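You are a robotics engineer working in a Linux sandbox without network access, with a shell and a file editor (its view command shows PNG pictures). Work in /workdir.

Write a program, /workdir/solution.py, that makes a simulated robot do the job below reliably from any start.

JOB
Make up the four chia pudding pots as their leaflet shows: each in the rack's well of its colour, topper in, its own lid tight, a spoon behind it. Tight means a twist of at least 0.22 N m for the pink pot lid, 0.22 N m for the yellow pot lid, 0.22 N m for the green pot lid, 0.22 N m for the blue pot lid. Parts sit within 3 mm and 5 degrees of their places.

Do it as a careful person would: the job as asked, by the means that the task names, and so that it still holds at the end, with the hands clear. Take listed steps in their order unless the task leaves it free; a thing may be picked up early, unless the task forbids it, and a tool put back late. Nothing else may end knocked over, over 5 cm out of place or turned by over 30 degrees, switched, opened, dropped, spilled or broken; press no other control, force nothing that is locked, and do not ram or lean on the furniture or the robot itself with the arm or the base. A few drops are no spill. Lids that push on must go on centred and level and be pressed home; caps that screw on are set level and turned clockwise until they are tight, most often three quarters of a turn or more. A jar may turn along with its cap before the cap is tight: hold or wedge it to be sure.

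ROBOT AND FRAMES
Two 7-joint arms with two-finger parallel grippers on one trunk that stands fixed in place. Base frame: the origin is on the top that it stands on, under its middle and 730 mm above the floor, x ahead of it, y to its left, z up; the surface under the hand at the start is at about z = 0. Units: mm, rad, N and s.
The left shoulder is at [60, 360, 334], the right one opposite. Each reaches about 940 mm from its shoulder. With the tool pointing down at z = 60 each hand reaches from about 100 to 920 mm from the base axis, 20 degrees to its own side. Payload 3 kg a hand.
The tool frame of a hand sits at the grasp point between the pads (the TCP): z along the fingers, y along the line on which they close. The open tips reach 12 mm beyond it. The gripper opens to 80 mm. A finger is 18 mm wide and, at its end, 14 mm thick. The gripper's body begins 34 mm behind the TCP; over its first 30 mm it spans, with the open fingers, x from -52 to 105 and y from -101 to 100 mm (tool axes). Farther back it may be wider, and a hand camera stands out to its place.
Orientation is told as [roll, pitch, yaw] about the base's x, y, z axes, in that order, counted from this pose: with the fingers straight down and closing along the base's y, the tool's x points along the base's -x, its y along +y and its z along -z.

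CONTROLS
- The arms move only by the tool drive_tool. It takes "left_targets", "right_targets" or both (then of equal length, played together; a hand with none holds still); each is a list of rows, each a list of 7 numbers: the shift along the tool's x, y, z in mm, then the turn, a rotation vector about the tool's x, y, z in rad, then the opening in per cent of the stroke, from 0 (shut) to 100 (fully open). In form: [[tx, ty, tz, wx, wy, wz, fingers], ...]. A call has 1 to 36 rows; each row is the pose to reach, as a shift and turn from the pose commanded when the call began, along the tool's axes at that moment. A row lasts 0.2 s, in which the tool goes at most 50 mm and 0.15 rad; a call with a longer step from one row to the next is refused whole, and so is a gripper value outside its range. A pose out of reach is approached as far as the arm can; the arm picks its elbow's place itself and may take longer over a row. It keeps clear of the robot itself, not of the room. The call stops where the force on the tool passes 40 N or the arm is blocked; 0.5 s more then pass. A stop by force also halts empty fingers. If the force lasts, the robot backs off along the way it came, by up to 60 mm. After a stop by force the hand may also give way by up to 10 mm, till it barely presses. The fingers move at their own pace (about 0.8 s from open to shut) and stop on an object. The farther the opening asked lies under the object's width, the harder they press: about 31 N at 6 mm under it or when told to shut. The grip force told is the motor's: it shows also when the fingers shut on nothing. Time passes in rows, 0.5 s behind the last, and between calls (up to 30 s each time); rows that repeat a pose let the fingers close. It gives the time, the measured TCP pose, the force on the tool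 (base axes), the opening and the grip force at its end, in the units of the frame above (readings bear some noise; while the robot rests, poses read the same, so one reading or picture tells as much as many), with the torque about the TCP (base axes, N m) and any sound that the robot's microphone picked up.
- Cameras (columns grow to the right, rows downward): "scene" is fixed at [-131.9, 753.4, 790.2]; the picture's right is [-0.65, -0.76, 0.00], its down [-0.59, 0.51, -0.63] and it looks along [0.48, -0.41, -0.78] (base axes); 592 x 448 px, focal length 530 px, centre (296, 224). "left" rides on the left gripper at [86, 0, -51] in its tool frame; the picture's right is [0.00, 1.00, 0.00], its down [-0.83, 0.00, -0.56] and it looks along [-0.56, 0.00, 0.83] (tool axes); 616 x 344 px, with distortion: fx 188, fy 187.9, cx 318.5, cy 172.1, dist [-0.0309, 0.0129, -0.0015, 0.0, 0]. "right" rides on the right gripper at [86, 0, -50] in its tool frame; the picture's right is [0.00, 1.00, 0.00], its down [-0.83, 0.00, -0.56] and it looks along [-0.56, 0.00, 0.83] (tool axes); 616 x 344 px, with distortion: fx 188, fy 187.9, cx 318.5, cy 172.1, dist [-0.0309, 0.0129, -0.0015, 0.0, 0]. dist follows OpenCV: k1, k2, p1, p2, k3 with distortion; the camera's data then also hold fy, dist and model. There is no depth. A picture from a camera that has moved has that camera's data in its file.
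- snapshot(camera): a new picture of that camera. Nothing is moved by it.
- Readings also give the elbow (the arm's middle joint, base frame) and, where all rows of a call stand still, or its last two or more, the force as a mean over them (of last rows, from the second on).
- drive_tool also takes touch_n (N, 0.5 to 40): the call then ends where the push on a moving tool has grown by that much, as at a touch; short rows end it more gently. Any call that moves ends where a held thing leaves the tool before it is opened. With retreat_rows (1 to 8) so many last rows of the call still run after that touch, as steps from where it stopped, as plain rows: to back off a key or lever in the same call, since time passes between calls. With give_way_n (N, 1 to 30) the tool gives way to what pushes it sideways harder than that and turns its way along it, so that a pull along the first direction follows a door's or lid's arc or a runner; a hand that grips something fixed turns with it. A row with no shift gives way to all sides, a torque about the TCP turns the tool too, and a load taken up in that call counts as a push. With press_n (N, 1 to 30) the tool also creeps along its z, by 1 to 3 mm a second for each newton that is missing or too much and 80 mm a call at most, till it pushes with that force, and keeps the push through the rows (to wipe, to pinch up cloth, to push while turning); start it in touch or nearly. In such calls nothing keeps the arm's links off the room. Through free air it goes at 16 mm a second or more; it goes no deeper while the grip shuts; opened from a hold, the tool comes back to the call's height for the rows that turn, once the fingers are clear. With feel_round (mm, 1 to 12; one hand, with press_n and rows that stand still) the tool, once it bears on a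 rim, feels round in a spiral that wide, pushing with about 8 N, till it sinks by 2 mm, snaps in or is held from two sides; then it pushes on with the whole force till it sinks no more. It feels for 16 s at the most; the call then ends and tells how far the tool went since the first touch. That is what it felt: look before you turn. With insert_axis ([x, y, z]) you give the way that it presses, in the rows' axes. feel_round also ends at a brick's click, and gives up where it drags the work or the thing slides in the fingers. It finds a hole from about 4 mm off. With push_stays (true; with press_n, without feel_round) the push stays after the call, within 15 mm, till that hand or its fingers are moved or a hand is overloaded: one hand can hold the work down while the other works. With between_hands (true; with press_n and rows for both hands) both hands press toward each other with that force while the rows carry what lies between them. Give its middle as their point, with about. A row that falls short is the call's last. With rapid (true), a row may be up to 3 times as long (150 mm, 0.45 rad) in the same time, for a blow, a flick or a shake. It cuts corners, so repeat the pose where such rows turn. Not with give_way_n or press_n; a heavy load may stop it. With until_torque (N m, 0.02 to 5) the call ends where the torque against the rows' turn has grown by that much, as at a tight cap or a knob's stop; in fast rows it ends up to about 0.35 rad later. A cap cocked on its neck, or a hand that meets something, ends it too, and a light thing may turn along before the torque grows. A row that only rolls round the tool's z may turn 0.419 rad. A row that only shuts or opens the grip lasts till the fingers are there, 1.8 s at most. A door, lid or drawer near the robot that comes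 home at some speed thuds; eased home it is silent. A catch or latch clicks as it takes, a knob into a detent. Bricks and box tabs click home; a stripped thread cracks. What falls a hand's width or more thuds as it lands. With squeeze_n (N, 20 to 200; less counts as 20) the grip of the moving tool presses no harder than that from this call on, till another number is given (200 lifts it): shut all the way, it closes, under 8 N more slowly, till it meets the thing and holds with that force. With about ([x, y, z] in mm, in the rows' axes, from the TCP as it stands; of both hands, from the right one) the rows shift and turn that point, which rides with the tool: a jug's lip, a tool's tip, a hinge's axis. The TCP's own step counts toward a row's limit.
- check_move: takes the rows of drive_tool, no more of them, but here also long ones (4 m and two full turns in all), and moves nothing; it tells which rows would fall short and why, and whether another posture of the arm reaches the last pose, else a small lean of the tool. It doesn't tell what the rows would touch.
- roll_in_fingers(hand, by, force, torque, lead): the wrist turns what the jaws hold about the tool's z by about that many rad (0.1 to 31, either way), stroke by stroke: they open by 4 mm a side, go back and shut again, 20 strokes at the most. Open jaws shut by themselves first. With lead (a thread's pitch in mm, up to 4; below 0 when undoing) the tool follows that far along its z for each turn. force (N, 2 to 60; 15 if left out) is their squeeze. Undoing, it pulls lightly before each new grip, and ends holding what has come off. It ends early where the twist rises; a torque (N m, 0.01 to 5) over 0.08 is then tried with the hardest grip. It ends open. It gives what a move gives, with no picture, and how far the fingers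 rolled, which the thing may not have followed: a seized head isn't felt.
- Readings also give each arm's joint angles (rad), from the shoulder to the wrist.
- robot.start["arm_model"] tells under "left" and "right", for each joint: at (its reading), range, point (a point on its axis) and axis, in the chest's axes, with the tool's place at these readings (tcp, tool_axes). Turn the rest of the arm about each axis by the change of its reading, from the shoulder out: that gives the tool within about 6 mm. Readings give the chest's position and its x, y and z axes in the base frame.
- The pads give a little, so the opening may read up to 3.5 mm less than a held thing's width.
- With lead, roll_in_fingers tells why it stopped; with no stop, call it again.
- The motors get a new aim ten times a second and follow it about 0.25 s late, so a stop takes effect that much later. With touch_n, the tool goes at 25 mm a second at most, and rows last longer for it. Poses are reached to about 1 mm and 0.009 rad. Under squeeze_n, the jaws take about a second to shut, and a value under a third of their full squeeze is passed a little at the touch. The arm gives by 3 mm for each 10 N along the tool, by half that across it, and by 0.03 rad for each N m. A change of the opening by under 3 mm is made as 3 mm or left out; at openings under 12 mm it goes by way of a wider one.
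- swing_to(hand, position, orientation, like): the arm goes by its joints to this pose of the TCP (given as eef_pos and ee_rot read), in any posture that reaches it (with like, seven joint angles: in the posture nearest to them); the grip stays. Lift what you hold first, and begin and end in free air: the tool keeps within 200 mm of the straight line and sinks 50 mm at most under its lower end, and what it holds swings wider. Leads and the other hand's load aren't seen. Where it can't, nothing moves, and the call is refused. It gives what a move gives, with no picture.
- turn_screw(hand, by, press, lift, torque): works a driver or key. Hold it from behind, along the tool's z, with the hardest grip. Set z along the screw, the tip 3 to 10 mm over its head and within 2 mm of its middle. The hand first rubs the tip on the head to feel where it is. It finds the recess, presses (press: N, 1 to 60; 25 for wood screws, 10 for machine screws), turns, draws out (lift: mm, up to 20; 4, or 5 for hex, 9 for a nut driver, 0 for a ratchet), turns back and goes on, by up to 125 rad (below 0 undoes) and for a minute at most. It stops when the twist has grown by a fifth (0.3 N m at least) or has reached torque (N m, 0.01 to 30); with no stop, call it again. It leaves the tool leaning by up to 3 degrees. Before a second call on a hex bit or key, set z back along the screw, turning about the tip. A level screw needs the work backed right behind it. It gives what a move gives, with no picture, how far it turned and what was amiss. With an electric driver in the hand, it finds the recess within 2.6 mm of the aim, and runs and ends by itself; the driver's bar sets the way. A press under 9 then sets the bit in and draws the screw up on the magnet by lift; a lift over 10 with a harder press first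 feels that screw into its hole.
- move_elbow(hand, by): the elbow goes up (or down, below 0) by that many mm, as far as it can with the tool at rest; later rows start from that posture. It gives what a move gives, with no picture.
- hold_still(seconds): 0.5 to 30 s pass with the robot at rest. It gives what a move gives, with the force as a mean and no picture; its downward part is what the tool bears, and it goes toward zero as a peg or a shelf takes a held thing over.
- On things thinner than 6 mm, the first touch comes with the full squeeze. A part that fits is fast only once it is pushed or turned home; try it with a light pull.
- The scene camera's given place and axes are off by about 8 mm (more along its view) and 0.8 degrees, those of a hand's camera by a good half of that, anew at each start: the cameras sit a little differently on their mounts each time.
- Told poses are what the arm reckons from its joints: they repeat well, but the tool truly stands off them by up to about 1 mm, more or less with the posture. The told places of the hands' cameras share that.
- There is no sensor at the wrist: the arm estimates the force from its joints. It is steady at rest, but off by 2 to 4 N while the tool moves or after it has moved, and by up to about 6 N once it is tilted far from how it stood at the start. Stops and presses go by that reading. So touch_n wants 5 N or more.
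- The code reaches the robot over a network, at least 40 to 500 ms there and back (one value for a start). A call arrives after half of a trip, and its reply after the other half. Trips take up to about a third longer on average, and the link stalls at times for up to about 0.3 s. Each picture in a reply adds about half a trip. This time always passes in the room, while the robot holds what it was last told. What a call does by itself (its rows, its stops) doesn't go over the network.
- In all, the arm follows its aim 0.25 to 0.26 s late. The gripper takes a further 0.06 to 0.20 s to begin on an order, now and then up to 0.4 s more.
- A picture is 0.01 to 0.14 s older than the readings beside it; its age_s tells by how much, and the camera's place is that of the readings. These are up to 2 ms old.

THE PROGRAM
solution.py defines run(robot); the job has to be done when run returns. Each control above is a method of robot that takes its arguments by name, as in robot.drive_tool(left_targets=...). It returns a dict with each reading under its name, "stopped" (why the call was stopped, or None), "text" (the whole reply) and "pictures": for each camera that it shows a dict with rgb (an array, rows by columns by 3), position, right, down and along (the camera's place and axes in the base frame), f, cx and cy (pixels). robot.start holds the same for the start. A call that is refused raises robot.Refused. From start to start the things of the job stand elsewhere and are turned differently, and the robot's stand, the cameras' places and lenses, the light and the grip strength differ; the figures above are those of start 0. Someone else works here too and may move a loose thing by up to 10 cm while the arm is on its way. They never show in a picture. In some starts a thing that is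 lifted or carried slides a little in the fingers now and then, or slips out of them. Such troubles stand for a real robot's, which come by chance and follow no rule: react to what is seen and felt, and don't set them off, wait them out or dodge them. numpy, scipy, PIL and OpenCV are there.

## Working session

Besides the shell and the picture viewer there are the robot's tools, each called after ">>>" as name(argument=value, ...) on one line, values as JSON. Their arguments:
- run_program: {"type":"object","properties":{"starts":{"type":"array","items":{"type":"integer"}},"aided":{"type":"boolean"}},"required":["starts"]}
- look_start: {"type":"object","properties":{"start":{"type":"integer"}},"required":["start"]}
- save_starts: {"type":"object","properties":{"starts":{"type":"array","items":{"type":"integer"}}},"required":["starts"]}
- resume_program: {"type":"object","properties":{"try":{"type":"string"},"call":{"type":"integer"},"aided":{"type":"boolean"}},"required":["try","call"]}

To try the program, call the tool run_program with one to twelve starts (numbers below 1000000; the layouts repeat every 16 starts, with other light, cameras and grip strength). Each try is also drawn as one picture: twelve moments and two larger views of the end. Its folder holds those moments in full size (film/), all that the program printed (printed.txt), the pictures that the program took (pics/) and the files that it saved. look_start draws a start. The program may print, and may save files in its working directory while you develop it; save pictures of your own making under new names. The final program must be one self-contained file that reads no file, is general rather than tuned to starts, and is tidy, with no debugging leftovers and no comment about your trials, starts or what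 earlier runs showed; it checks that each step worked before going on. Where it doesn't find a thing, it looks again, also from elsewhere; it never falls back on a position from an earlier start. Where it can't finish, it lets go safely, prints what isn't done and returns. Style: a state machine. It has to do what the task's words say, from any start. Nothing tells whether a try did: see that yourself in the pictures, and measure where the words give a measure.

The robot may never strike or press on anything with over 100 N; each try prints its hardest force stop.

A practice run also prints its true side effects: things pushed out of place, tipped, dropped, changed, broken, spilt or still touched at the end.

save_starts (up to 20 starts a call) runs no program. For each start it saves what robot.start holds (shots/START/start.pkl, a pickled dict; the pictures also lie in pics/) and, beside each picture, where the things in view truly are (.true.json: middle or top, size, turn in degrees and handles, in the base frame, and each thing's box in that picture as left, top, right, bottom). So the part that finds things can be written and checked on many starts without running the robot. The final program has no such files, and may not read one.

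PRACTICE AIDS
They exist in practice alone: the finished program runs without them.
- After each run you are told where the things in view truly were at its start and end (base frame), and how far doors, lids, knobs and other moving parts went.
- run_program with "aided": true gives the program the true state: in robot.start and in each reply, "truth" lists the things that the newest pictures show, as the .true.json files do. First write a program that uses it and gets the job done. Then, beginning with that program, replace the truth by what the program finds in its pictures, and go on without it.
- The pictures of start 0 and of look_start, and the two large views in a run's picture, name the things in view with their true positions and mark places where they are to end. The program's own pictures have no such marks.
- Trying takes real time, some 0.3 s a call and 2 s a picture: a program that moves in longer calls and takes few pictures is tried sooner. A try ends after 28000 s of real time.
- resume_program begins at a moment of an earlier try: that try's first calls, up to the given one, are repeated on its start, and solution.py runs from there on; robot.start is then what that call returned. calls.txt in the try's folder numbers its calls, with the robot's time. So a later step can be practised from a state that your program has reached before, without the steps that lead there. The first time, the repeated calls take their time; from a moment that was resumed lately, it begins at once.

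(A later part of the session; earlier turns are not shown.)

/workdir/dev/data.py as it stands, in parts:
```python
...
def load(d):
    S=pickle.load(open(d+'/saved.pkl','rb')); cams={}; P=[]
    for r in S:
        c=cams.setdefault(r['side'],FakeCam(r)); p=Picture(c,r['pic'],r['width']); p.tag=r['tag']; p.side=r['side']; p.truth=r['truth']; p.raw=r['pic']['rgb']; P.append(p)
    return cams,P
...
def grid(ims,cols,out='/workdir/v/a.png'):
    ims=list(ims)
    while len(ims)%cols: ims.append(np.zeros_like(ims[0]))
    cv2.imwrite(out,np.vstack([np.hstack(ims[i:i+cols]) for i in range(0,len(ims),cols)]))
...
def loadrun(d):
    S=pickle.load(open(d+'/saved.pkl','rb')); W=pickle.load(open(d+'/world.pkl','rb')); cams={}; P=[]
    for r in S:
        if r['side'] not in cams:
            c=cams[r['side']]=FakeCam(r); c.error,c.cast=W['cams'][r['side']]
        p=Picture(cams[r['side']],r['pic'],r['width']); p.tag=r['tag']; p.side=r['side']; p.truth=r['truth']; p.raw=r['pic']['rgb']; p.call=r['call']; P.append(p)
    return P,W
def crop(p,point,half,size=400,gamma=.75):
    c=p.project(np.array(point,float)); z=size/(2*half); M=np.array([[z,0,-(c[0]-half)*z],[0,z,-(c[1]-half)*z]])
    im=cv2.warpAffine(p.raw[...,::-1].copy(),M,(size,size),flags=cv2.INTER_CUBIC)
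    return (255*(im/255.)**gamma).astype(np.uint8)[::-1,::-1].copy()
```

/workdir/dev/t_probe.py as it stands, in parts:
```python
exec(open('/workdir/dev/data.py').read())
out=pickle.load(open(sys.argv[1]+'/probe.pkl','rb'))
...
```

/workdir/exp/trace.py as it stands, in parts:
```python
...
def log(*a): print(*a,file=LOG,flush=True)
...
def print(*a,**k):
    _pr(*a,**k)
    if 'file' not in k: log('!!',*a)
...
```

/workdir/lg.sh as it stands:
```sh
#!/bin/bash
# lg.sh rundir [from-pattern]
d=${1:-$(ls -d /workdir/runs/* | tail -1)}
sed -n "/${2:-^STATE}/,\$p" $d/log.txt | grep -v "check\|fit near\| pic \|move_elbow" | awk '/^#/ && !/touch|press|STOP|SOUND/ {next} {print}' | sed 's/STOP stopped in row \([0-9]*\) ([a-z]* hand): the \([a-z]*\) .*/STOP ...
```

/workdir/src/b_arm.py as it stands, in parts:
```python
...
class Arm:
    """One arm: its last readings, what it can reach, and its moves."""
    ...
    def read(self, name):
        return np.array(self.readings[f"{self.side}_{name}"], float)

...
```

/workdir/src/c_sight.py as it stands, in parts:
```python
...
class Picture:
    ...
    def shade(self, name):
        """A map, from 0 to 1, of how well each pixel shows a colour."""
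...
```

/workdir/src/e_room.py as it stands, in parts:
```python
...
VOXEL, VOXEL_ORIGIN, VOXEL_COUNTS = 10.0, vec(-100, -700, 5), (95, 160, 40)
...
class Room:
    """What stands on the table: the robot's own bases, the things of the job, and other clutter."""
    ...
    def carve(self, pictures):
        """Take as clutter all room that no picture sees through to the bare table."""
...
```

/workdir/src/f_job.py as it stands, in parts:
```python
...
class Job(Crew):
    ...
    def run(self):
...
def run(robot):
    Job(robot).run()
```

```bash
cd /workdir; W=130 ./lg.sh runs/034_start1002 "fetch yellow pot" | head -36; grep -n "STATE\|== fetch\|== turn\|!!" runs/034_start1002/log.txt | tail -32 | cut -c1-90 | paste - - | cut -c1-150
```

```text
== fetch yellow pot in its well
   approach left [500.4 567.3   0. ] cost 14 yaw 120 lean 32
   fit yellow pot [501.3 566.5   0. ] d [ 0.9 -0.9  0. ] tilt 0.0 sup 0.80 n 48
#77 l8 t160 [502.1 566.4  65. ] [120.   31.9] F [-1.6 -1.9 -0.2] Mz 0.22 w72.0 touch_n=7.0
== insert yellow pot in its well
   fit yellow pot [307.8 394.   65.3] d [ 0.6 -0.2 -0. ] tilt 0.6 sup 0.62 n 25
   fit yellow pot [308.  393.8  61.5] d [ 0.8 -0.4  0.1] tilt 0.6 sup 0.57 n 25
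   fit yellow pot [308.2 393.6  57.7] d [ 1.  -0.6  0.4] tilt 0.7 sup 0.66 n 29
   fit yellow pot [308.6 393.4  53.7] d [ 1.4 -0.8  0.3] tilt 0.9 sup 0.66 n 29
   measure_load [-39.8   0.8  60.8] lean 31.3
   fit rack [323.  350.3   0.5] d [0.  0.1 0.5] tilt 0.0 sup 0.75 n 86
   aim [307.8 393.2   6.6]
#85 l7 t178 [306.1 394.8  74.9] [-40.   31.3] F [ 1.9 -0.1 -1.3] Mz 0.06 w53.6 touch_n=7.0
   short_of -4.4
   fit yellow pot [307.9 393.2   6. ] d [0. 0. 0.] tilt 0.0 sup 0.00 n 0
!! yellow pot in its well: the yellow pot does not sit in its place
== recover yellow pot in its well
   fit yellow pot [307.9 393.2   6. ] d [0. 0. 0.] tilt 0.0 sup 0.00 n 0
== look_round yellow pot in its well
   fit rack [321.9 349.6   0. ] d [-0.1 -0.4  0. ] tilt 0.0 sup 0.80 n 343
   fit rack [361.9 704.5   0. ] d [-0.1 -5.5  0. ] tilt 0.0 sup 0.05 n 25
   fit rack [321.8 349.5   0. ] d [-0.1 -0.1  0. ] tilt 0.0 sup 0.76 n 1327
   fit spoon comb [448.1 356.    0. ] d [-1.9 -0.   0. ] tilt 0.0 sup 0.90 n 456
   fit spoon comb [451.3 404.    0. ] d [-0.7  2.   0. ] tilt 0.0 sup 0.65 n 341
   fit pink lid [117.3 633.    0. ] d [ 1.3 -1.   0. ] tilt 0.0 sup 0.74 n 328
   fit yellow lid [126.8 203.6   0. ] d [ 0.8 -0.4  0. ] tilt 0.0 sup 0.87 n 513
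   fit green lid [553.5  28.    0. ] d [-0.5 -0.   0. ] tilt 0.0 sup 0.82 n 297
   fit blue lid [468.2 658.4   0. ] d [0.2 0.4 0. ] tilt 0.0 sup 0.88 n 357
   fit green pot [365.1 650.6   0. ] d [1.1 0.6 0. ] tilt 0.0 sup 0.54 n 121
   fit blue pot [462.4 133.    0. ] d [ 0.4 -1.   0. ] tilt 0.0 sup 0.48 n 133
   fit strawberry topper [141.8  46.4   0. ] d [-0.2  0.4  0. ] tilt 0.0 sup 0.85 n 366
   fit strawberry topper [232.8 576.7   0. ] d [0.8 0.7 0. ] tilt 0.0 sup 0.96 n 347
   fit strawberry topper [361.5 116.9   0. ] d [-0.5  0.9  0. ] tilt 0.0 sup 0.95 n 410
   fit strawberry topper [174.6 484.    0. ] d [ 0.6 -0.   0. ] tilt 0.0 sup 0.85 n 363
   fit granola topper [141.8  46.4   0. ] d [-0.2  0.4  0. ] tilt 0.0 sup 0.85 n 366
   fit granola topper [361.5 116.9   0. ] d [-0.5  0.9  0. ] tilt 0.0 sup 0.95 n 410
438:STATE 323	439:== fetch topper in the pink pot
467:STATE 344	468:== fetch topper in the green pot
494:STATE 362	495:== fetch topper in the blue pot
524:STATE 380	525:== fetch pink lid on
552:STATE 399	601:STATE 444
602:== fetch green lid on	632:STATE 464
689:STATE 517	690:== fetch blue lid on
716:STATE 535	765:STATE 580
766:== fetch spoon behind the pink pot	796:STATE 598
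797:== turn spoon facing the pink pot	812:!! spoon facing the pink pot: the spoon does not stand in its hole
854:STATE 652	855:== fetch spoon behind the green pot
886:STATE 675	887:== turn spoon facing the green pot
902:STATE 685	903:== fetch spoon behind the blue pot
1031:STATE 782	1032:== turn spoon facing the blue pot
1050:STATE 795	1051:== turn spoon facing the pink pot
1052:STATE 795	1054:!! Not done: yellow pot in its well; topper in the yellow pot; yellow lid on; yellow 
```

View /workdir/runs/034_start1003/film.png

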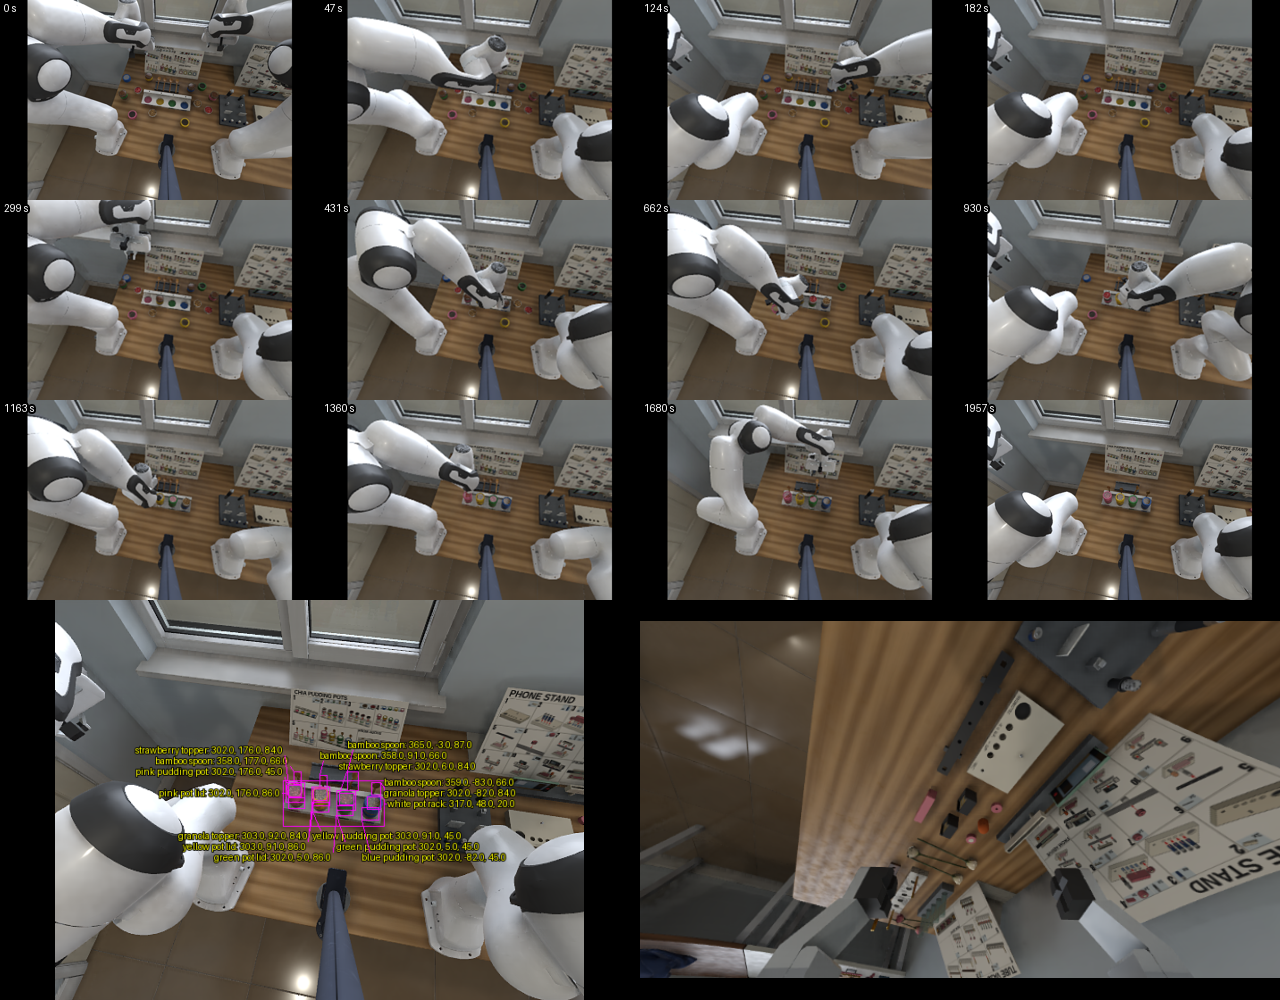

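```bash
cd /workdir && cat > tr.sh <<'E'
#!/bin/bash
# tr.sh rundir [before] : the log lines that lead to each trouble
grep -v "check\|fit near\|move_elbow" $1/log.txt | awk '/^#/ && !/touch|press|STOP|SOUND| pic / {next} {print}' | sed 's/STOP stopped in row \([0-9]*\) ([a-z]* hand): the \([a-z]*\) .*/STOP \2/' | grep -B${2:-7} "^!!" | cut -c1-${W:-135}
E
chmod +x tr.sh; ./tr.sh runs/034_start1003 8 | head -84; ./tr.sh runs/034_start1002 9 | grep -B10 "facing the pink pot: the spoon"
cat > dev/show.py <<'E'
# show.py rundir idx[:x,y,z,half] ...   whole pictures, or crops round a point
exec(open('/workdir/dev/data.py').read())
P,W=loadrun(sys.argv[1]); ims=[]
for a in sys.argv[2:]:
    i,_,r=a.partition(':'); p=P[int(i)]
    if r:
        v=list(map(float,r.split(','))); im=crop(p,v[:3],v[3],320)
    else: im=(255*(p.raw[::-1,::-1,::-1]/255.)**.75).astype(np.uint8).copy()
    cv2.putText(im,i,(3,14),0,.5,(0,255,255),1); ims.append(im)
grid(ims,4 if ims[0].shape[1]==320 else 2)
E
```

```text
   fit granola topper [213.3 127.2   0. ] d [-0.7  1.2  0. ] tilt 0.0 sup 0.87 n 571
   fit granola topper [644.6 773.3   0. ] d [-3.4 -2.7  0. ] tilt 0.0 sup 0.47 n 34
STATE 48
== fetch pink pot in its well
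   approach right [ 398.2 -269.4    0. ] cost 7 yaw 20 lean 16
#54 pic 10
   fit pink pot [ 397.3 -269.4    0. ] d [-1.   0.1  0. ] tilt 0.0 sup 0.87 n 54
#56 r8 t131 [ 397.5 -269.3   79.6] [19.9 16. ] F [0.5 1.  0.7] Mz -0.15 w71.9 touch_n=7.0 STOP force
!! pink pot in its well: the fingers met something beside the pink pot
--
#109 pic 21
   fit yellow pot [305.2  93.6   5.6] d [-0.9  0.9 -0.4] tilt 0.3 sup 0.94 n 58
STATE 109
== fetch green pot in its well
   approach left [304.  353.9   0. ] cost 8 yaw 0 lean 24
#116 pic 22
   fit green pot [305.6 353.6   0. ] d [ 1.6 -0.4  0. ] tilt 0.0 sup 0.81 n 50
#118 l8 t244 [305.6 353.7  64.2] [ 0.  23.9] F [ 0.  -1.8  1. ] Mz 0.18 w71.9 touch_n=7.0
!! green pot in its well: the fingers closed to 0 mm instead of on the green pot
--
   fit rack [319.7  48.5  -0.1] d [-1.4 -1.5 -0.1] tilt 0.0 sup 0.70 n 197
   aim [304.2   5.5  71.1]
#272 r6 t532 [304.2   5.  100.5] [60.3 24.2] F [0.5 0.8 2.4] Mz -0.12 w50.2 touch_n=7.0 STOP force
   short_of 0.3
#275 pic 48
   fit strawberry topper [303.3   6.1  71.2] d [-0.9  0.5 -0.1] tilt 0.5 sup 0.93 n 67
STATE 275
== fetch topper in the blue pot
!! topper in the blue pot: the part has not been found
--
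   fit pink lid [306.9 179.1 142.2] d [1.1 0.2 0. ] tilt 0.0 sup 0.64 n 41
   fit pink lid [306.9 179.  139.8] d [1.1 0.2 1.7] tilt 0.0 sup 0.62 n 45
   fit pink lid [306.9 178.9 139.1] d [1.1 0.1 4.9] tilt 0.0 sup 0.55 n 41
   fit pink lid [305.5 177.8 127.1] d [-0.3 -1.  -3.1] tilt 2.2 sup 0.19 n 19
   measure_load [-14.9   0.2  17. ] lean 40.0
   fit rack [320.7  49.5  -0. ] d [ 0.4  0.4 -0. ] tilt 0.0 sup 1.00 n 25
   fit rack [215.5 -60.8   0. ] d [1.2 4.  0. ] tilt 0.0 sup 0.01 n 3
   fit rack [320.8  49.5   0. ] d [ 0.5 -1.6  0. ] tilt 0.0 sup 1.00 n 25
!! pink lid on: the rack is not where it was
--
   fit green lid [301.4   5.7  72.5] d [-0.6  0.4  0.5] tilt 0.3 sup 0.84 n 125
STATE 494
== fetch blue lid on
   approach left [461.1 379.9   0. ] cost 0 yaw 10 lean 0
#502 pic 78
   fit blue lid [462.  380.4   0. ] d [0.9 0.5 0. ] tilt 0.0 sup 0.88 n 130
#504 l8 t1023 [462.9 380.5  17.8] [10.   0.1] F [ 0.8 -0.7  1.5] Mz 0.19 w79.5 touch_n=7.0
#506 l4 t1026 [460.9 380.3 112.8] [ 9.9 -0.3] F [ 1.6 -0.3  0.2] Mz -0.01 w6.9 STOP held
!! blue lid on: the left arm was stopped on its way (stopped in row 4 (left hand): the held thing left the tool; the commanded pose is 
--
   fit spoon [354.7   2.8  73.1] d [ 0.2  0.3 -1.2] tilt 0.0 sup 0.48 n 35
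   measure_load [56.5  0.2 41.9] lean -54.0
   fit rack [314.9  46.6   0.8] d [-1.7 -0.7  0.8] tilt 0.0 sup 0.64 n 306
   aim [355.9   3.8  29.8]
#751 r5 t1537 [356.1   3.8 100.2] [150.  -53.7] F [1.1 3.2 2. ] Mz -0.23 w6.9 touch_n=5
   short_of 0.1
#754 pic 111
   fit spoon [355.7   2.7   8.8] d [-0.3 -1.   2.8] tilt 0.6 sup 0.24 n 34
!! spoon behind the green pot: the spoon does not sit in its place
--
   fit spoon comb [436.8  61.2   0. ] d [ 0.8 -0.8  0. ] tilt 0.0 sup 0.92 n 534
   fit spoon comb [436.1  91.9   0. ] d [0.1 5.9 0. ] tilt 0.0 sup 0.75 n 430
STATE 781
== turn spoon facing the green pot
   hover_for right lean 0 239 -> 90
#788 pic 118
   fit rack [315.5  46.5  -0.1] d [-0.4 -0.4 -0.1] tilt 0.0 sup 0.58 n 224
   fit spoon [357.3   2.5   5.1] d [ 0.9 -0.8 -0.9] tilt 0.4 sup 0.24 n 34
!! spoon facing the green pot: the spoon is not in its hole
--
#849 pic 130
   fit rack [316.6  47.3  -0.1] d [-0.1 -0.9 -0.1] tilt 0.0 sup 0.63 n 131
   fit spoon [358.9 -83.4   7.6] d [ 1.3 -1.7  1.6] tilt 2.7 sup 0.72 n 102
#853 l8 t1750 [357.8 -81.9 113.7] [-69.    0.1] F [ 0.1 -0.1  1.1] Mz 0.12 w22.1 touch_n=7.0
#858 pic 131
   fit spoon [357.8 -81.2   5.5] d [ 0.1  0.5 -0.5] tilt 0.7 sup 0.66 n 93
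STATE 858
== fetch spoon behind the green pot
!! spoon behind the green pot: the part has not been found
--
#878 pic 134
#881 pic 135
   fit rack [316.3  47.2   0. ] d [-1.7 -0.8  0. ] tilt 0.0 sup 0.49 n 266
   fit rack [316.5  18.4   0. ] d [-5.5  0.4  0. ] tilt 0.0 sup 0.31 n 169
--
STATE 598
== turn spoon facing the pink pot
   hover_for left lean 0 -60 -> 90
#601 pic 93
   fit rack [324.4 352.1   0.6] d [1.1 1.3 0.6] tilt 0.0 sup 0.43 n 178
   fit spoon [364.3 479.2   8.1] d [-1.3 -1.9  2.1] tilt 1.9 sup 0.58 n 82
#603 l8 t1062 [365.4 481.5 113.7] [-60.3   0.2] F [ 0.1 -1.7  0.1] Mz 0.28 w22.0 touch_n=7.0
#608 pic 94
   fit spoon [367.5 484.   14.4] d [1.9 2.9 8.4] tilt 0.8 sup 0.52 n 74
!! spoon facing the pink pot: the spoon does not stand in its hole
```

```bash
cd /workdir && python3 dev/show.py runs/034_start1003 110 111 117 118 && cp v/a.png v/b.png; grep -A1 " pic " runs/034_start1002/log.txt | sed -n 24,44p | cut -c1-100 | grep pic | tr '\n' ' '; sed -n '/#751 /,/#754/p' runs/034_start1003/log.txt | cut -c1-130; grep -B22 "^#751 " runs/034_start1003/log.txt | grep -v check | cut -c1-130
```

```text
#43 pic 9 #49 pic 10 #52 pic 11 #57 pic 12 #64 pic 13 #71 pic 14 #75 pic 15 #751 r5 t1537 [356.1   3.8 100.2] [150.  -53.7] F [1.1 3.2 2. ] Mz -0.23 w6.9 touch_n=5
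   short_of 0.1
#752 r2 t1538 [356.2   3.9 100.1] [150.5 -53.7] F [0.6 3.3 2. ] Mz -0.26 w34.0
#753 r4 t1540 [387.9 -14.5 161.2] [150.5 -53.7] F [0.7 3.1 0.1] Mz -0.26 w34.0
#754 pic 111
   approach right [394.4  38.6  19.5] cost 127 yaw 1 lean 36
#740 pic 109
   fit spoon comb [436.4  61.5   0. ] d [-1.1 -0.7  0. ] tilt 0.0 sup 0.95 n 152
   fit spoon [394.6  37.9  19.5] d [1.4 0.  0. ] tilt 90.0 sup 0.86 n 121
#741 r4 t1514 [452.   39.4  51. ] [ 0.7 36.4] F [ 1.2  3.  -0.2] Mz -0.28 w25.7
#742 r8 t1516 [451.8  38.2  20.3] [ 0.8 35.9] F [2.2 2.2 1.2] Mz -0.30 w25.7 touch_n=7.0
#743 r2 t1518 [451.8  38.1  20.2] [ 0.8 36. ] F [1.8 2.  1.3] Mz -0.37 w6.9
#744 r4 t1519 [490.1  39.8 103.9] [ 1.3 35.9] F [ 0.5  3.9 -0.4] Mz -0.12 w6.9
== insert spoon behind the green pot
#746 r36 t1528 [389.1  16.  339.5] [112.2 -31.7] F [-0.6  2.   0. ] Mz -0.51 w6.9
#747 r16 t1532 [358.    3.4 141.9] [150.3 -53.8] F [2.3 3.5 0.3] Mz -0.11 w6.9
#748 pic 110
   fit spoon [354.8   2.8  84.3] d [ 0.2  0.4 -1.9] tilt 0.0 sup 0.54 n 31
   fit spoon [354.8   2.9  81.3] d [ 0.3  0.4 -0.9] tilt 0.0 sup 0.49 n 30
   fit spoon [354.8   2.9  80.2] d [0.2 0.4 2. ] tilt 0.0 sup 0.50 n 32
   fit spoon [354.7   2.8  73.1] d [ 0.2  0.3 -1.2] tilt 0.0 sup 0.48 n 35
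   measure_load [56.5  0.2 41.9] lean -54.0
   fit rack [314.9  46.6   0.8] d [-1.7 -0.7  0.8] tilt 0.0 sup 0.64 n 306
   fit near [314.8  46.8   0.8] d [-0.   0.2  0. ] tilt 0.0 sup 0.74 n 194
   aim [355.9   3.8  29.8]
#749 r2 t1534 [357.3   3.7 115.8] [149.9 -54. ] F [3.1 3.7 2.1] Mz -0.14 w6.9
#750 r2 t1535 [356.5   3.2 114.9] [149.9 -54.4] F [1.7 4.  1.3] Mz -0.18 w6.9
#751 r5 t1537 [356.1   3.8 100.2] [150.  -53.7] F [1.1 3.2 2. ] Mz -0.23 w6.9 touch_n=5
```

View /workdir/v/b.png

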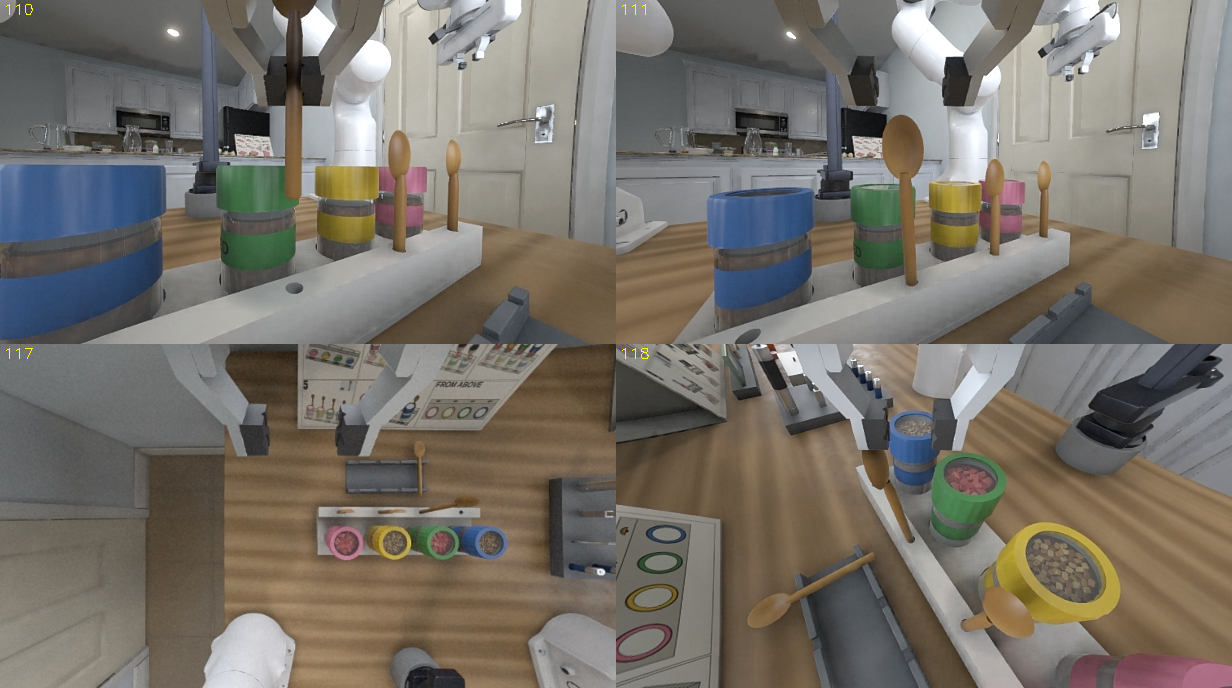

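```bash
cd /workdir && python3 dev/show.py runs/034_start1002 16:308,393,40,130 17:308,393,40,130 18:308,393,40,60 19:308,393,40,60 92:365,481,70,130 93:365,481,70,130 94:365,481,70,130 95:365,481,70,70; sed -n '/== fetch pink pot/,/STATE 109/p' runs/034_start1003/log.txt | grep "approach\|pink pot\|touch" | cut -c1-120 | head; grep -n "granola" runs/034_start1003/log.txt | grep -v "sup 0.[0-3]" | cut -c1-100 | head -30
```

```text
== fetch pink pot in its well
   approach right [ 398.2 -269.4    0. ] cost 7 yaw 20 lean 16
   fit pink pot [ 397.3 -269.4    0. ] d [-1.   0.1  0. ] tilt 0.0 sup 0.87 n 54
#56 r8 t131 [ 397.5 -269.3   79.6] [19.9 16. ] F [0.5 1.  0.7] Mz -0.15 w71.9 touch_n=7.0 STOP stopped in row 6 (right h
!! pink pot in its well: the fingers met something beside the pink pot
== recover pink pot in its well
== look_round pink pot in its well
   fit pink pot [ 397.9 -269.7    0. ] d [-0.1  0.3  0. ] tilt 0.0 sup 0.55 n 123
   approach right [481.7 207.5   0. ] cost 1 yaw 10 lean 0
#98 r8 t208 [481.6 207.7  61.7] [10.3  0.1] F [-0.4  1.2 -0.5] Mz 0.00 w71.9 touch_n=7.0
57:   fit granola topper [213.3 127.2   0. ] d [-0.7  1.2  0. ] tilt 0.0 sup 0.87 n 571
58:   fit granola topper [ 335.4 -167.6    0. ] d [-0.6  0.4  0. ] tilt 0.0 sup 0.90 n 531
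59:   fit granola topper [ 298.2 -242.2    0. ] d [ 0.2 -0.2  0. ] tilt 0.0 sup 0.87 n 482
60:   fit granola topper [644.6 773.3   0. ] d [-3.4 -2.7  0. ] tilt 0.0 sup 0.47 n 34
64:   fit granola topper [213.3 127.2   0. ] d [-0.7  1.2  0. ] tilt 0.0 sup 0.87 n 571
65:   fit granola topper [644.6 773.3   0. ] d [-3.4 -2.7  0. ] tilt 0.0 sup 0.47 n 34
110:   fit granola topper [ 298. -242.    0.] d [ 0. -0.  0.] tilt 0.0 sup 0.99 n 214
119:   fit granola topper [ 335.3 -167.7    0. ] d [1.3 0.3 0. ] tilt 0.0 sup 0.99 n 284
197:   fit granola topper [368.4 267.    0. ] d [0.4 1.  0. ] tilt 0.0 sup 0.88 n 254
209:   fit granola topper [ 334.9 -168.1    0. ] d [ 0.9 -0.1  0. ] tilt 0.0 sup 0.97 n 436
332:   fit granola topper [ 336. -167.    0.] d [1.1 1.1 0. ] tilt 0.0 sup 1.00 n 72
341:   fit granola topper [308.7  93.  129.1] d [ 1.1 -0.4  0.2] tilt 0.0 sup 0.93 n 42
353:   fit granola topper [307.   92.7  71.4] d [ 0.5 -0.4  0.1] tilt 0.1 sup 0.89 n 64
425:   fit granola topper [212.9 126.5   0. ] d [0.9 0.5 0. ] tilt 0.0 sup 0.93 n 534
433:   fit granola topper [213.8 127.9   0. ] d [0.9 1.4 0. ] tilt 0.0 sup 1.00 n 72
442:   fit granola topper [303.5 -80.1 128.9] d [ 0.6 -0.2  0.2] tilt 0.0 sup 0.72 n 33
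454:   fit granola topper [304.3 -79.7  71.1] d [-0.   0.  -0.2] tilt 0.1 sup 0.82 n 59
```

View /workdir/v/a.png

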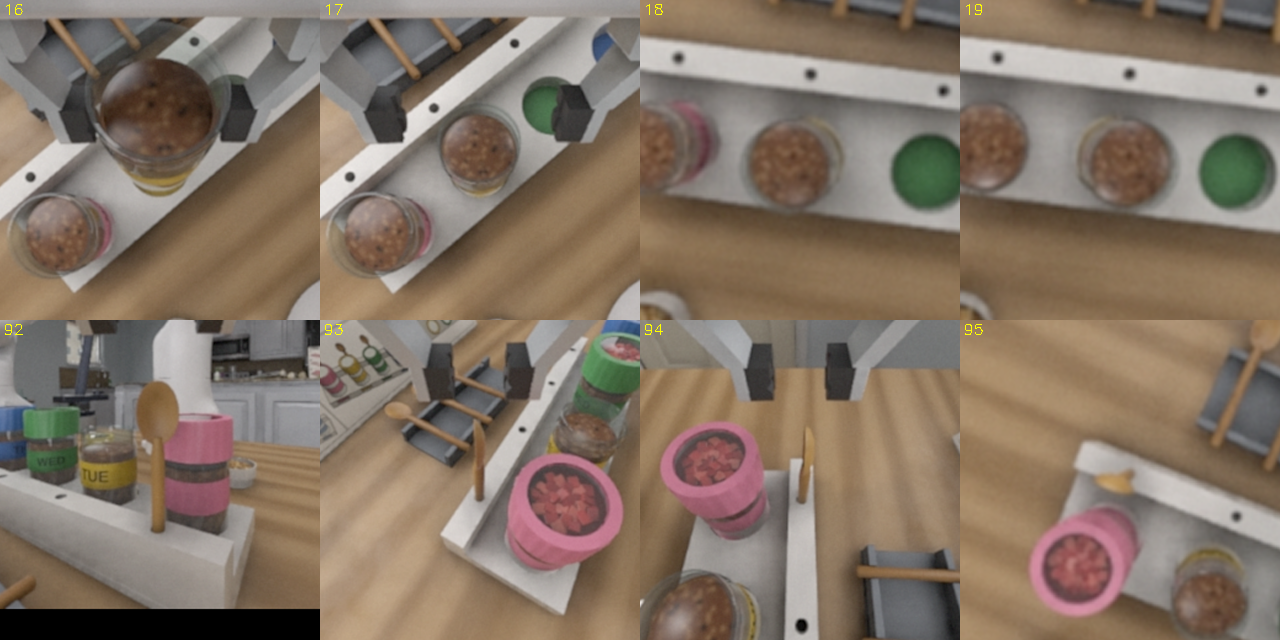

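```bash
cd /workdir && python3 dev/show.py runs/034_start1003 0 10; grep "approach" runs/034_start1003/log.txt | cut -c1-80; sed -n '/^STATE 2[0-9][0-9]/,$p' /dev/null; sed -n 190,212p runs/034_start1003/log.txt | cut -c1-100 | grep topper;  grep "approach\|hover" runs/034_start1002/log.txt | cut -c1-80
```

```text
   approach right [ 398.2 -269.4    0. ] cost 7 yaw 20 lean 16
   approach right [481.7 207.5   0. ] cost 1 yaw 10 lean 0
   approach left [304.  353.9   0. ] cost 8 yaw 0 lean 24
   approach right [ 440.5 -111.9    0. ] cost 0 yaw 30 lean 0
   approach left [ 397.8 -269.8    0. ] cost 6 yaw 210 lean 0
   approach left [388.4 382.6   0. ] cost 0 yaw 0 lean 0
   approach left [368.4 267.    0. ] cost 4 yaw 280 lean 8
   approach left [ 334.9 -168.1    0. ] cost 2 yaw 250 lean 0
   approach right [ 297.7 -242.2    0. ] cost 10 yaw 50 lean 24
   approach left [212.9 126.5   0. ] cost 9 yaw 340 lean 8
   approach left [178.5 258.2   0. ] cost 17 yaw 300 lean 40
   approach right [183.8 -93.2   0. ] cost 3 yaw 60 lean 8
   approach right [ 480.1 -194.1    0. ] cost 0 yaw 20 lean 0
   approach left [461.1 379.9   0. ] cost 0 yaw 10 lean 0
   approach left [178.8 258.8   0. ] cost 19 yaw 300 lean 40
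   approach left [461.4 356.8   0. ] cost 0 yaw 10 lean 0
   approach left [392.3 130.1  19.5] cost 101 yaw 1 lean 36
   approach left [393.6  84.8  19.5] cost 130 yaw 1 lean 36
   approach right [394.4  38.6  19.5] cost 127 yaw 1 lean 36
   approach left [394.5  -8.4  19.5] cost 89 yaw 1 lean 36
   fit strawberry topper [ 297.7 -242.2    0. ] d [-0.3 -0.2  0. ] tilt 0.0 sup 1.00 n 215
   fit strawberry topper [368.4 267.    0. ] d [0.4 1.  0. ] tilt 0.0 sup 0.88 n 254
   fit granola topper [368.4 267.    0. ] d [0.4 1.  0. ] tilt 0.0 sup 0.88 n 254
   fit strawberry topper [368.4 267.    0. ] d [0.4 1.  0. ] tilt 0.0 sup 0.88 n 254
   fit granola topper [ 334.9 -168.1    0. ] d [ 0.9 -0.1  0. ] tilt 0.0 sup 0.97 n 436
   approach left [344.8  39.    0. ] cost 6 yaw 290 lean 16
   approach left [500.4 567.3   0. ] cost 14 yaw 120 lean 32
   approach left [365.1 650.6   0. ] cost 8 yaw 40 lean 16
   approach left [462.4 133.    0. ] cost 6 yaw 0 lean 8
   approach left [232.9 576.9   0. ] cost 6 yaw 60 lean 16
   approach left [141.9  46.5   0. ] cost 9 yaw 320 lean 16
   approach left [361.6 116.8   0. ] cost 6 yaw 320 lean 16
   approach left [117.3 633.2   0. ] cost 6 yaw 80 lean 16
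   hover_for left lean 16 93 -> -42
   approach left [553.6  27.8   0. ] cost 9 yaw 330 lean 24
   hover_for left lean 24 51 -> -74
   approach left [468.2 658.6   0. ] cost 6 yaw 40 lean 8
   hover_for left lean 16 48 -> -107
   approach left [400.5 289.8  19.5] cost 107 yaw -4 lean 36
   hover_for left lean 0 -60 -> 90
   approach left [406.5 384.4  19.5] cost 128 yaw -4 lean 36
   hover_for left lean 0 -60 -> 90
   approach left [403.7 336.6  19.5] cost 100 yaw -3 lean 36
   hover_for left lean 0 70 -> -90
```

View /workdir/v/a.png

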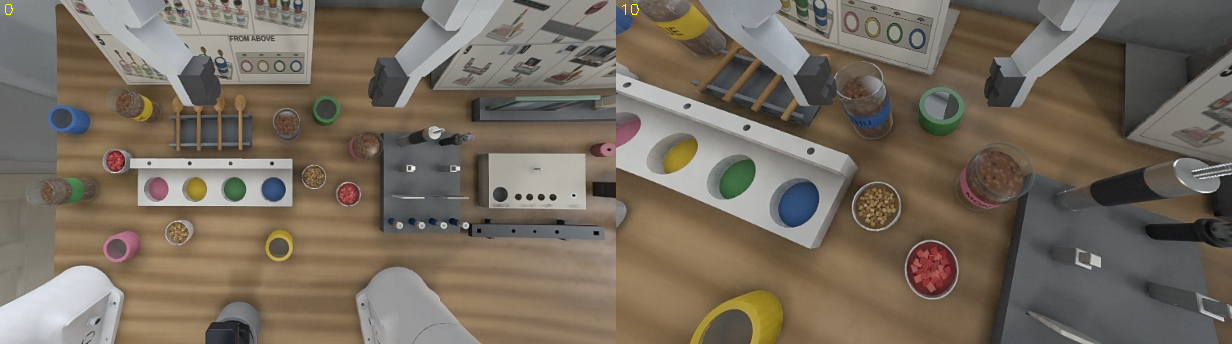

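```bash
cd /workdir && cat > dev/t_carve.py <<'E'
exec(open('/workdir/dev/data.py').read())
class Rb: pass
def mk(run,n=4):
    P,W=loadrun(run); s=int(run.split('start')[1])%16
    rb=Rb(); rb.start=pickle.load(open(f'shots/{s}/start.pkl','rb')); arms=[Arm(rb,'left'),Arm(rb,'right')]
    room=Room(arms); room.rack.place,room.rack.axes=W['rack']; room.comb.place=room.rack.place+(125,0,0)
    return room,[p for p in P if p.tag=='survey']
def heights(room):
    return ((room.clutter<0)*(np.arange(VOXEL_COUNTS[2])+1)).max(2)*VOXEL
def hmap(room,z=4):
    h=heights(room)[10:85,20:]; im=cv2.applyColorMap((h*255/320).clip(0,255).astype(np.uint8),cv2.COLORMAP_TURBO); im[h==0]=255
    return cv2.resize(im[::-1,::-1],None,fx=z,fy=z,interpolation=cv2.INTER_NEAREST)
if __name__=='__main__':
    room,P=mk(sys.argv[1]); room.carve(P); h=heights(room)
    for x in range(470,350,-10): print(x,' '.join('%3d'%h[(x+100)//10,(y+700)//10] for y in range(-290,-440,-10)))
    grid([(255*np.dstack([p.shade('brown')*p.clear]*3)[::-1,::-1]).astype(np.uint8) for p in P[:2]],2)
E
python3 dev/t_carve.py runs/034_start1003
```

```text
470   0   0   0   0   0   0   0   0   0   0   0   0   0   0   0
460   0   0   0   0   0   0   0   0   0   0   0   0   0   0   0
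450   0   0   0   0   0   0   0   0   0   0   0   0   0   0   0
440   0   0   0   0   0   0   0   0   0   0   0   0   0   0   0
430   0   0   0   0   0   0   0   0   0   0   0  30  20  70  50
420   0   0   0   0   0   0   0   0   0   0  10  10  10  60  80
410   0   0   0   0   0   0   0  10   0 130 130 120 130 120 120
400   0   0   0  10   0   0   0 170 180 170 160 150  70 130  60
390   0   0   0  10   0 120 110 110 100  90  90  80  70  70  60
380   0   0   0   0 130 120 110 110 100  90  90  80  70  70  60
370   0   0   0 130 130 120 110 110 100  90  90  80  70  70  60
360   0   0   0   0 130 120 110 110 160 100  90 120  80  70  90
```

View /workdir/v/a.png

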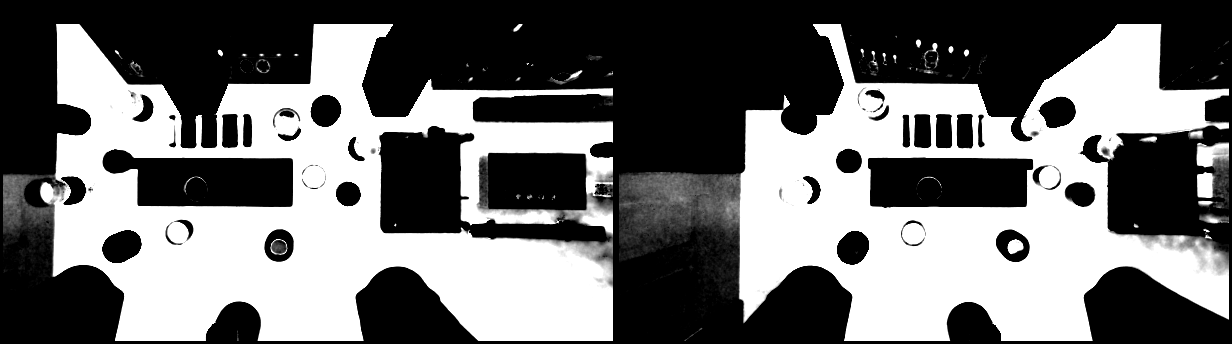

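```bash
cd /workdir && sed -n 178,222p runs/034_start1003/log.txt | grep -v "check\|^#.* [lr][0-9]" | cut -c1-90; sed -n '/fetch spoon behind the blue/,/STATE/p' runs/034_start1002/log.txt | grep "touch\|aim\|load\|fit spoon \[" | cut -c1-100 | head -40
```

```text
#135 move_elbow t276 [-0.801, -0.782, -0.192, 2.574, -0.14, 1.344, 0.143] [-66.1, -252.0, 
#138 pic 25
#141 pic 26
   fit rack [321.4  50.2   0. ] d [-0.6  0.2  0. ] tilt 0.0 sup 0.88 n 387
   fit rack [366.7  60.7   0. ] d [ 0.7 -3.3  0. ] tilt 0.0 sup 0.12 n 43
   fit rack [320.7  50.2   0. ] d [-0.7  0.   0. ] tilt 0.0 sup 0.87 n 1524
   fit spoon comb [436.7  61.2   0. ] d [-1.3 -0.8  0. ] tilt 0.0 sup 0.85 n 515
   fit spoon comb [435.5 116.6   0. ] d [-0.5 10.6  0. ] tilt 0.0 sup 0.54 n 319
   fit pink lid [178.4 258.2   0. ] d [0.4 0.2 0. ] tilt 0.0 sup 0.79 n 468
   fit yellow lid [183.9 -93.1   0. ] d [-0.1 -1.1  0. ] tilt 0.0 sup 0.82 n 483
   fit green lid [ 479.8 -194.1    0. ] d [-0.2 -0.1  0. ] tilt 0.0 sup 0.79 n 374
   fit blue lid [461.2 380.    0. ] d [-0.8 -0.   0. ] tilt 0.0 sup 0.87 n 455
   fit pink pot [ 397.8 -269.8    0. ] d [1.8 0.2 0. ] tilt 0.0 sup 0.57 n 128
   fit green pot [388.4 382.6   0. ] d [-1.6  0.6  0. ] tilt 0.0 sup 0.67 n 194
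   fit blue pot [ 440.5 -111.9    0. ] d [0.5 0.1 0. ] tilt 0.0 sup 0.66 n 194
   fit strawberry topper [ 297.7 -242.2    0. ] d [-0.3 -0.2  0. ] tilt 0.0 sup 1.00 n 215
   fit strawberry topper [368.4 267.    0. ] d [0.4 1.  0. ] tilt 0.0 sup 0.88 n 254
   fit granola topper [368.4 267.    0. ] d [0.4 1.  0. ] tilt 0.0 sup 0.88 n 254
   fit strawberry topper [368.4 267.    0. ] d [0.4 1.  0. ] tilt 0.0 sup 0.88 n 254
#144 pic 27
#147 pic 28
#152 move_elbow t319 [0.115, 0.428, 0.56, 1.522, 0.145, 1.717, 0.672] [247.9, -294.1, 592.
#153 pic 29
#156 pic 30
   fit granola topper [ 334.9 -168.1    0. ] d [ 0.9 -0.1  0. ] tilt 0.0 sup 0.97 n 436
STATE 156
== fetch blue pot in its well
#159 move_elbow t330 [0.026, 0.04, 0.548, 2.55, -0.031, 0.562, 0.079] [142.1, -314.9, 646.
   approach right [ 440.5 -111.9    0. ] cost 0 yaw 30 lean 0
#161 pic 31
   fit blue pot [ 439.7 -111.     0. ] d [-0.8  0.9  0. ] tilt 0.0 sup 0.89 n 55
== insert blue pot in its well
   fit spoon [403.4 336.8  19.5] d [ 0.1 -0.1  0. ] tilt 90.0 sup 0.89 n 125
#691 l8 t1221 [460.5 332.8  20.7] [-3.6 35.9] F [ 0.   0.5 -0.8] Mz 0.05 w26.3 touch_n=7.0
   fit spoon [365.3 221.9  85.5] d [-0.2 -0.7  0.2] tilt 1.0 sup 0.73 n 44
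   measure_load [45.5  1.1 34.4] lean -54.1
   aim [364.4 222.7  29.7]
#699 l5 t1238 [366.  223.4  97.4] [160.2 -54.2] F [ 2.2  1.5 -0.1] Mz -0.21 w6.8 touch_n=5 STOP stop
#702 l5 t1242 [364.8 223.9  97.3] [159.8 -53.8] F [ 2.9  1.7 -1.1] Mz -0.07 w6.8 touch_n=5 STOP stop
#707 l5 t1247 [367.2 223.   96.5] [159.9 -54.2] F [ 1.3 -0.5 -2.3] Mz -0.04 w6.8 touch_n=5 STOP stop
#711 l5 t1251 [362.8 224.2  97.5] [159.9 -54.2] F [ 2.2  2.8 -1.4] Mz -0.05 w6.8 touch_n=5 STOP stop
#716 l5 t1256 [367.6 223.   95.9] [159.9 -54.4] F [ 2.6  1.  -3.1] Mz -0.13 w6.8 touch_n=5 STOP stop
#719 l5 t1259 [365.  222.2  97.5] [159.8 -54.1] F [ 0.7  1.2 -1.7] Mz -0.12 w6.8 touch_n=5 STOP stop
#722 l5 t1263 [367.2 224.1  97.2] [159.9 -53.9] F [ 0.9  1.  -1.6] Mz -0.10 w6.8 touch_n=5 STOP stop
#726 l5 t1267 [365.8 221.6  96.3] [159.9 -53.9] F [ 2.3  0.  -3. ] Mz -0.23 w6.8 touch_n=5 STOP stop
#729 l5 t1270 [365.5 225.3  97.2] [160.  -54.1] F [ 3.1 -0.5 -1.2] Mz -0.17 w6.8 touch_n=5 STOP stop
#732 l5 t1273 [362.1 224.6  97.4] [159.9 -54. ] F [ 1.6 -0.6 -0.6] Mz -0.10 w6.8 touch_n=5 STOP stop
#737 l5 t1278 [369.9 222.4  97.4] [159.9 -54.2] F [ 2.1  1.1 -1.7] Mz -0.08 w6.8 touch_n=5 STOP stop
   fit spoon [363.7 223.2  85.1] d [-0.  -0.2  0.1] tilt 0.5 sup 0.75 n 44
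   measure_load [45.4  1.3 34.3] lean -54.1
   aim [365.  222.8  29.5]
#746 l5 t1288 [366.5 224.6  97.4] [159.7 -54.1] F [ 2.   1.5 -1. ] Mz -0.04 w6.8 touch_n=5 STOP stop
#749 l5 t1291 [365.1 224.   97.3] [160.2 -54.1] F [ 2.   0.5 -0.8] Mz -0.15 w6.8 touch_n=5 STOP stop
#754 l5 t1296 [367.8 223.3  97.1] [159.6 -54.2] F [ 3.1  0.1 -3.2] Mz -0.19 w6.8 touch_n=5 STOP stop
#759 l5 t1301 [363.8 224.4  97.2] [160.2 -53.9] F [ 3.1  0.1 -1.5] Mz -0.13 w6.8 touch_n=5 STOP stop
#764 l5 t1306 [369.7 223.1  97.2] [159.8 -53.8] F [ 1.9  0.  -1.9] Mz -0.16 w6.8 touch_n=5 STOP stop
#769 l5 t1312 [366.3 222.3  91.4] [159.9 -53.6] F [ 2.3 -0.6 -2.5] Mz -0.28 w6.8 touch_n=5 STOP stop
#774 l5 t1317 [367.9 224.9  97. ] [159.9 -53.8] F [ 2.8  0.9 -1.5] Mz -0.17 w6.8 touch_n=5 STOP stop
#779 l5 t1322 [366.2 222.2  87. ] [160.  -53.9] F [ 1.2 -0.4 -2.2] Mz -0.27 w6.8 touch_n=5
   fit spoon [365.8 222.5   7. ] d [ 1.  -0.3  1. ] tilt 0.5 sup 0.57 n 80
```

```bash
cd /workdir && for r in 1002 1003; do sed -n '/fetch spoon behind the pink/,$p' runs/034_start$r/log.txt | grep -v "check" | awk '/== insert spoon/{on=1} /== turn|== recover|== fetch/{on=0} on && (/ pic /||/aim/||/measure_load/||/touch_n=5/)' | cut -c1-70 | awk '/touch|\[.*\] \[/{n++; last=$0; next} {if(n)print "   pecks",n,last; n=0; printf "%s ",$0} END{print "   pecks",n,last}' | tr -s ' '; done
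```

```text
#593 pic 91 measure_load [51.6 0.6 39.5] lean -54.0 aim [364.5 479.9 29.6] pecks 1 #595 l5 t1050 [366.3 480.6 95. ] [-150. -53.9] F [ 1.4 -0.5 -2.1] M
#598 pic 92 #668 pic 106 measure_load [45.9 1.1 34.8] lean -54.0 aim [365. 307.8 29.6] pecks 1 #672 l5 t1185 [365.7 309.2 86.9] [-150.1 -53.9] F [ 2.7 -0.2 0.1] M
#675 pic 107 #697 pic 111 measure_load [45.5 1.1 34.4] lean -54.1 aim [364.4 222.7 29.7] pecks 11 #737 l5 t1278 [369.9 222.4 97.4] [159.9 -54.2] F [ 2.1 1.1 -1.7] Mz 
#742 pic 112 measure_load [45.4 1.3 34.3] lean -54.1 aim [365. 222.8 29.5] pecks 8 #779 l5 t1322 [366.2 222.2 87. ] [160. -53.9] F [ 1.2 -0.4 -2.2] Mz 
#782 pic 113 pecks 0 #779 l5 t1322 [366.2 222.2 87. ] [160. -53.9] F [ 1.2 -0.4 -2.2] Mz 
#660 pic 96 measure_load [55.4 -0.1 42.1] lean -54.0 aim [360.6 175. 30.1] pecks 1 #662 l5 t1348 [361.8 175.7 100.2] [-159.7 -54.1] F [-0.3 -3.1 2.3] M
#665 pic 97 #699 pic 103 measure_load [55.8 -0.2 42.2] lean -53.8 aim [358.9 90.2 30. ] pecks 1 #701 l5 t1430 [360. 89.6 100.1] [170. -54.] F [-1.5 -3.3 1.5] Mz -0
#704 pic 104 #748 pic 110 measure_load [56.5 0.2 41.9] lean -54.0 aim [355.9 3.8 29.8] pecks 1 #751 r5 t1537 [356.1 3.8 100.2] [150. -53.7] F [1.1 3.2 2. ] Mz -0.
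#754 pic 111 #828 pic 126 measure_load [56.3 0.7 42.1] lean -54.1 aim [356.8 -81.1 30.1] pecks 1 #830 l5 t1706 [358. -80.1 100.7] [160.1 -54.2] F [-0.8 -2.5 1.3] Mz 
#833 pic 127 pecks 0 #830 l5 t1706 [358. -80.1 100.7] [160.1 -54.2] F [-0.8 -2.5 1.3] Mz 
```

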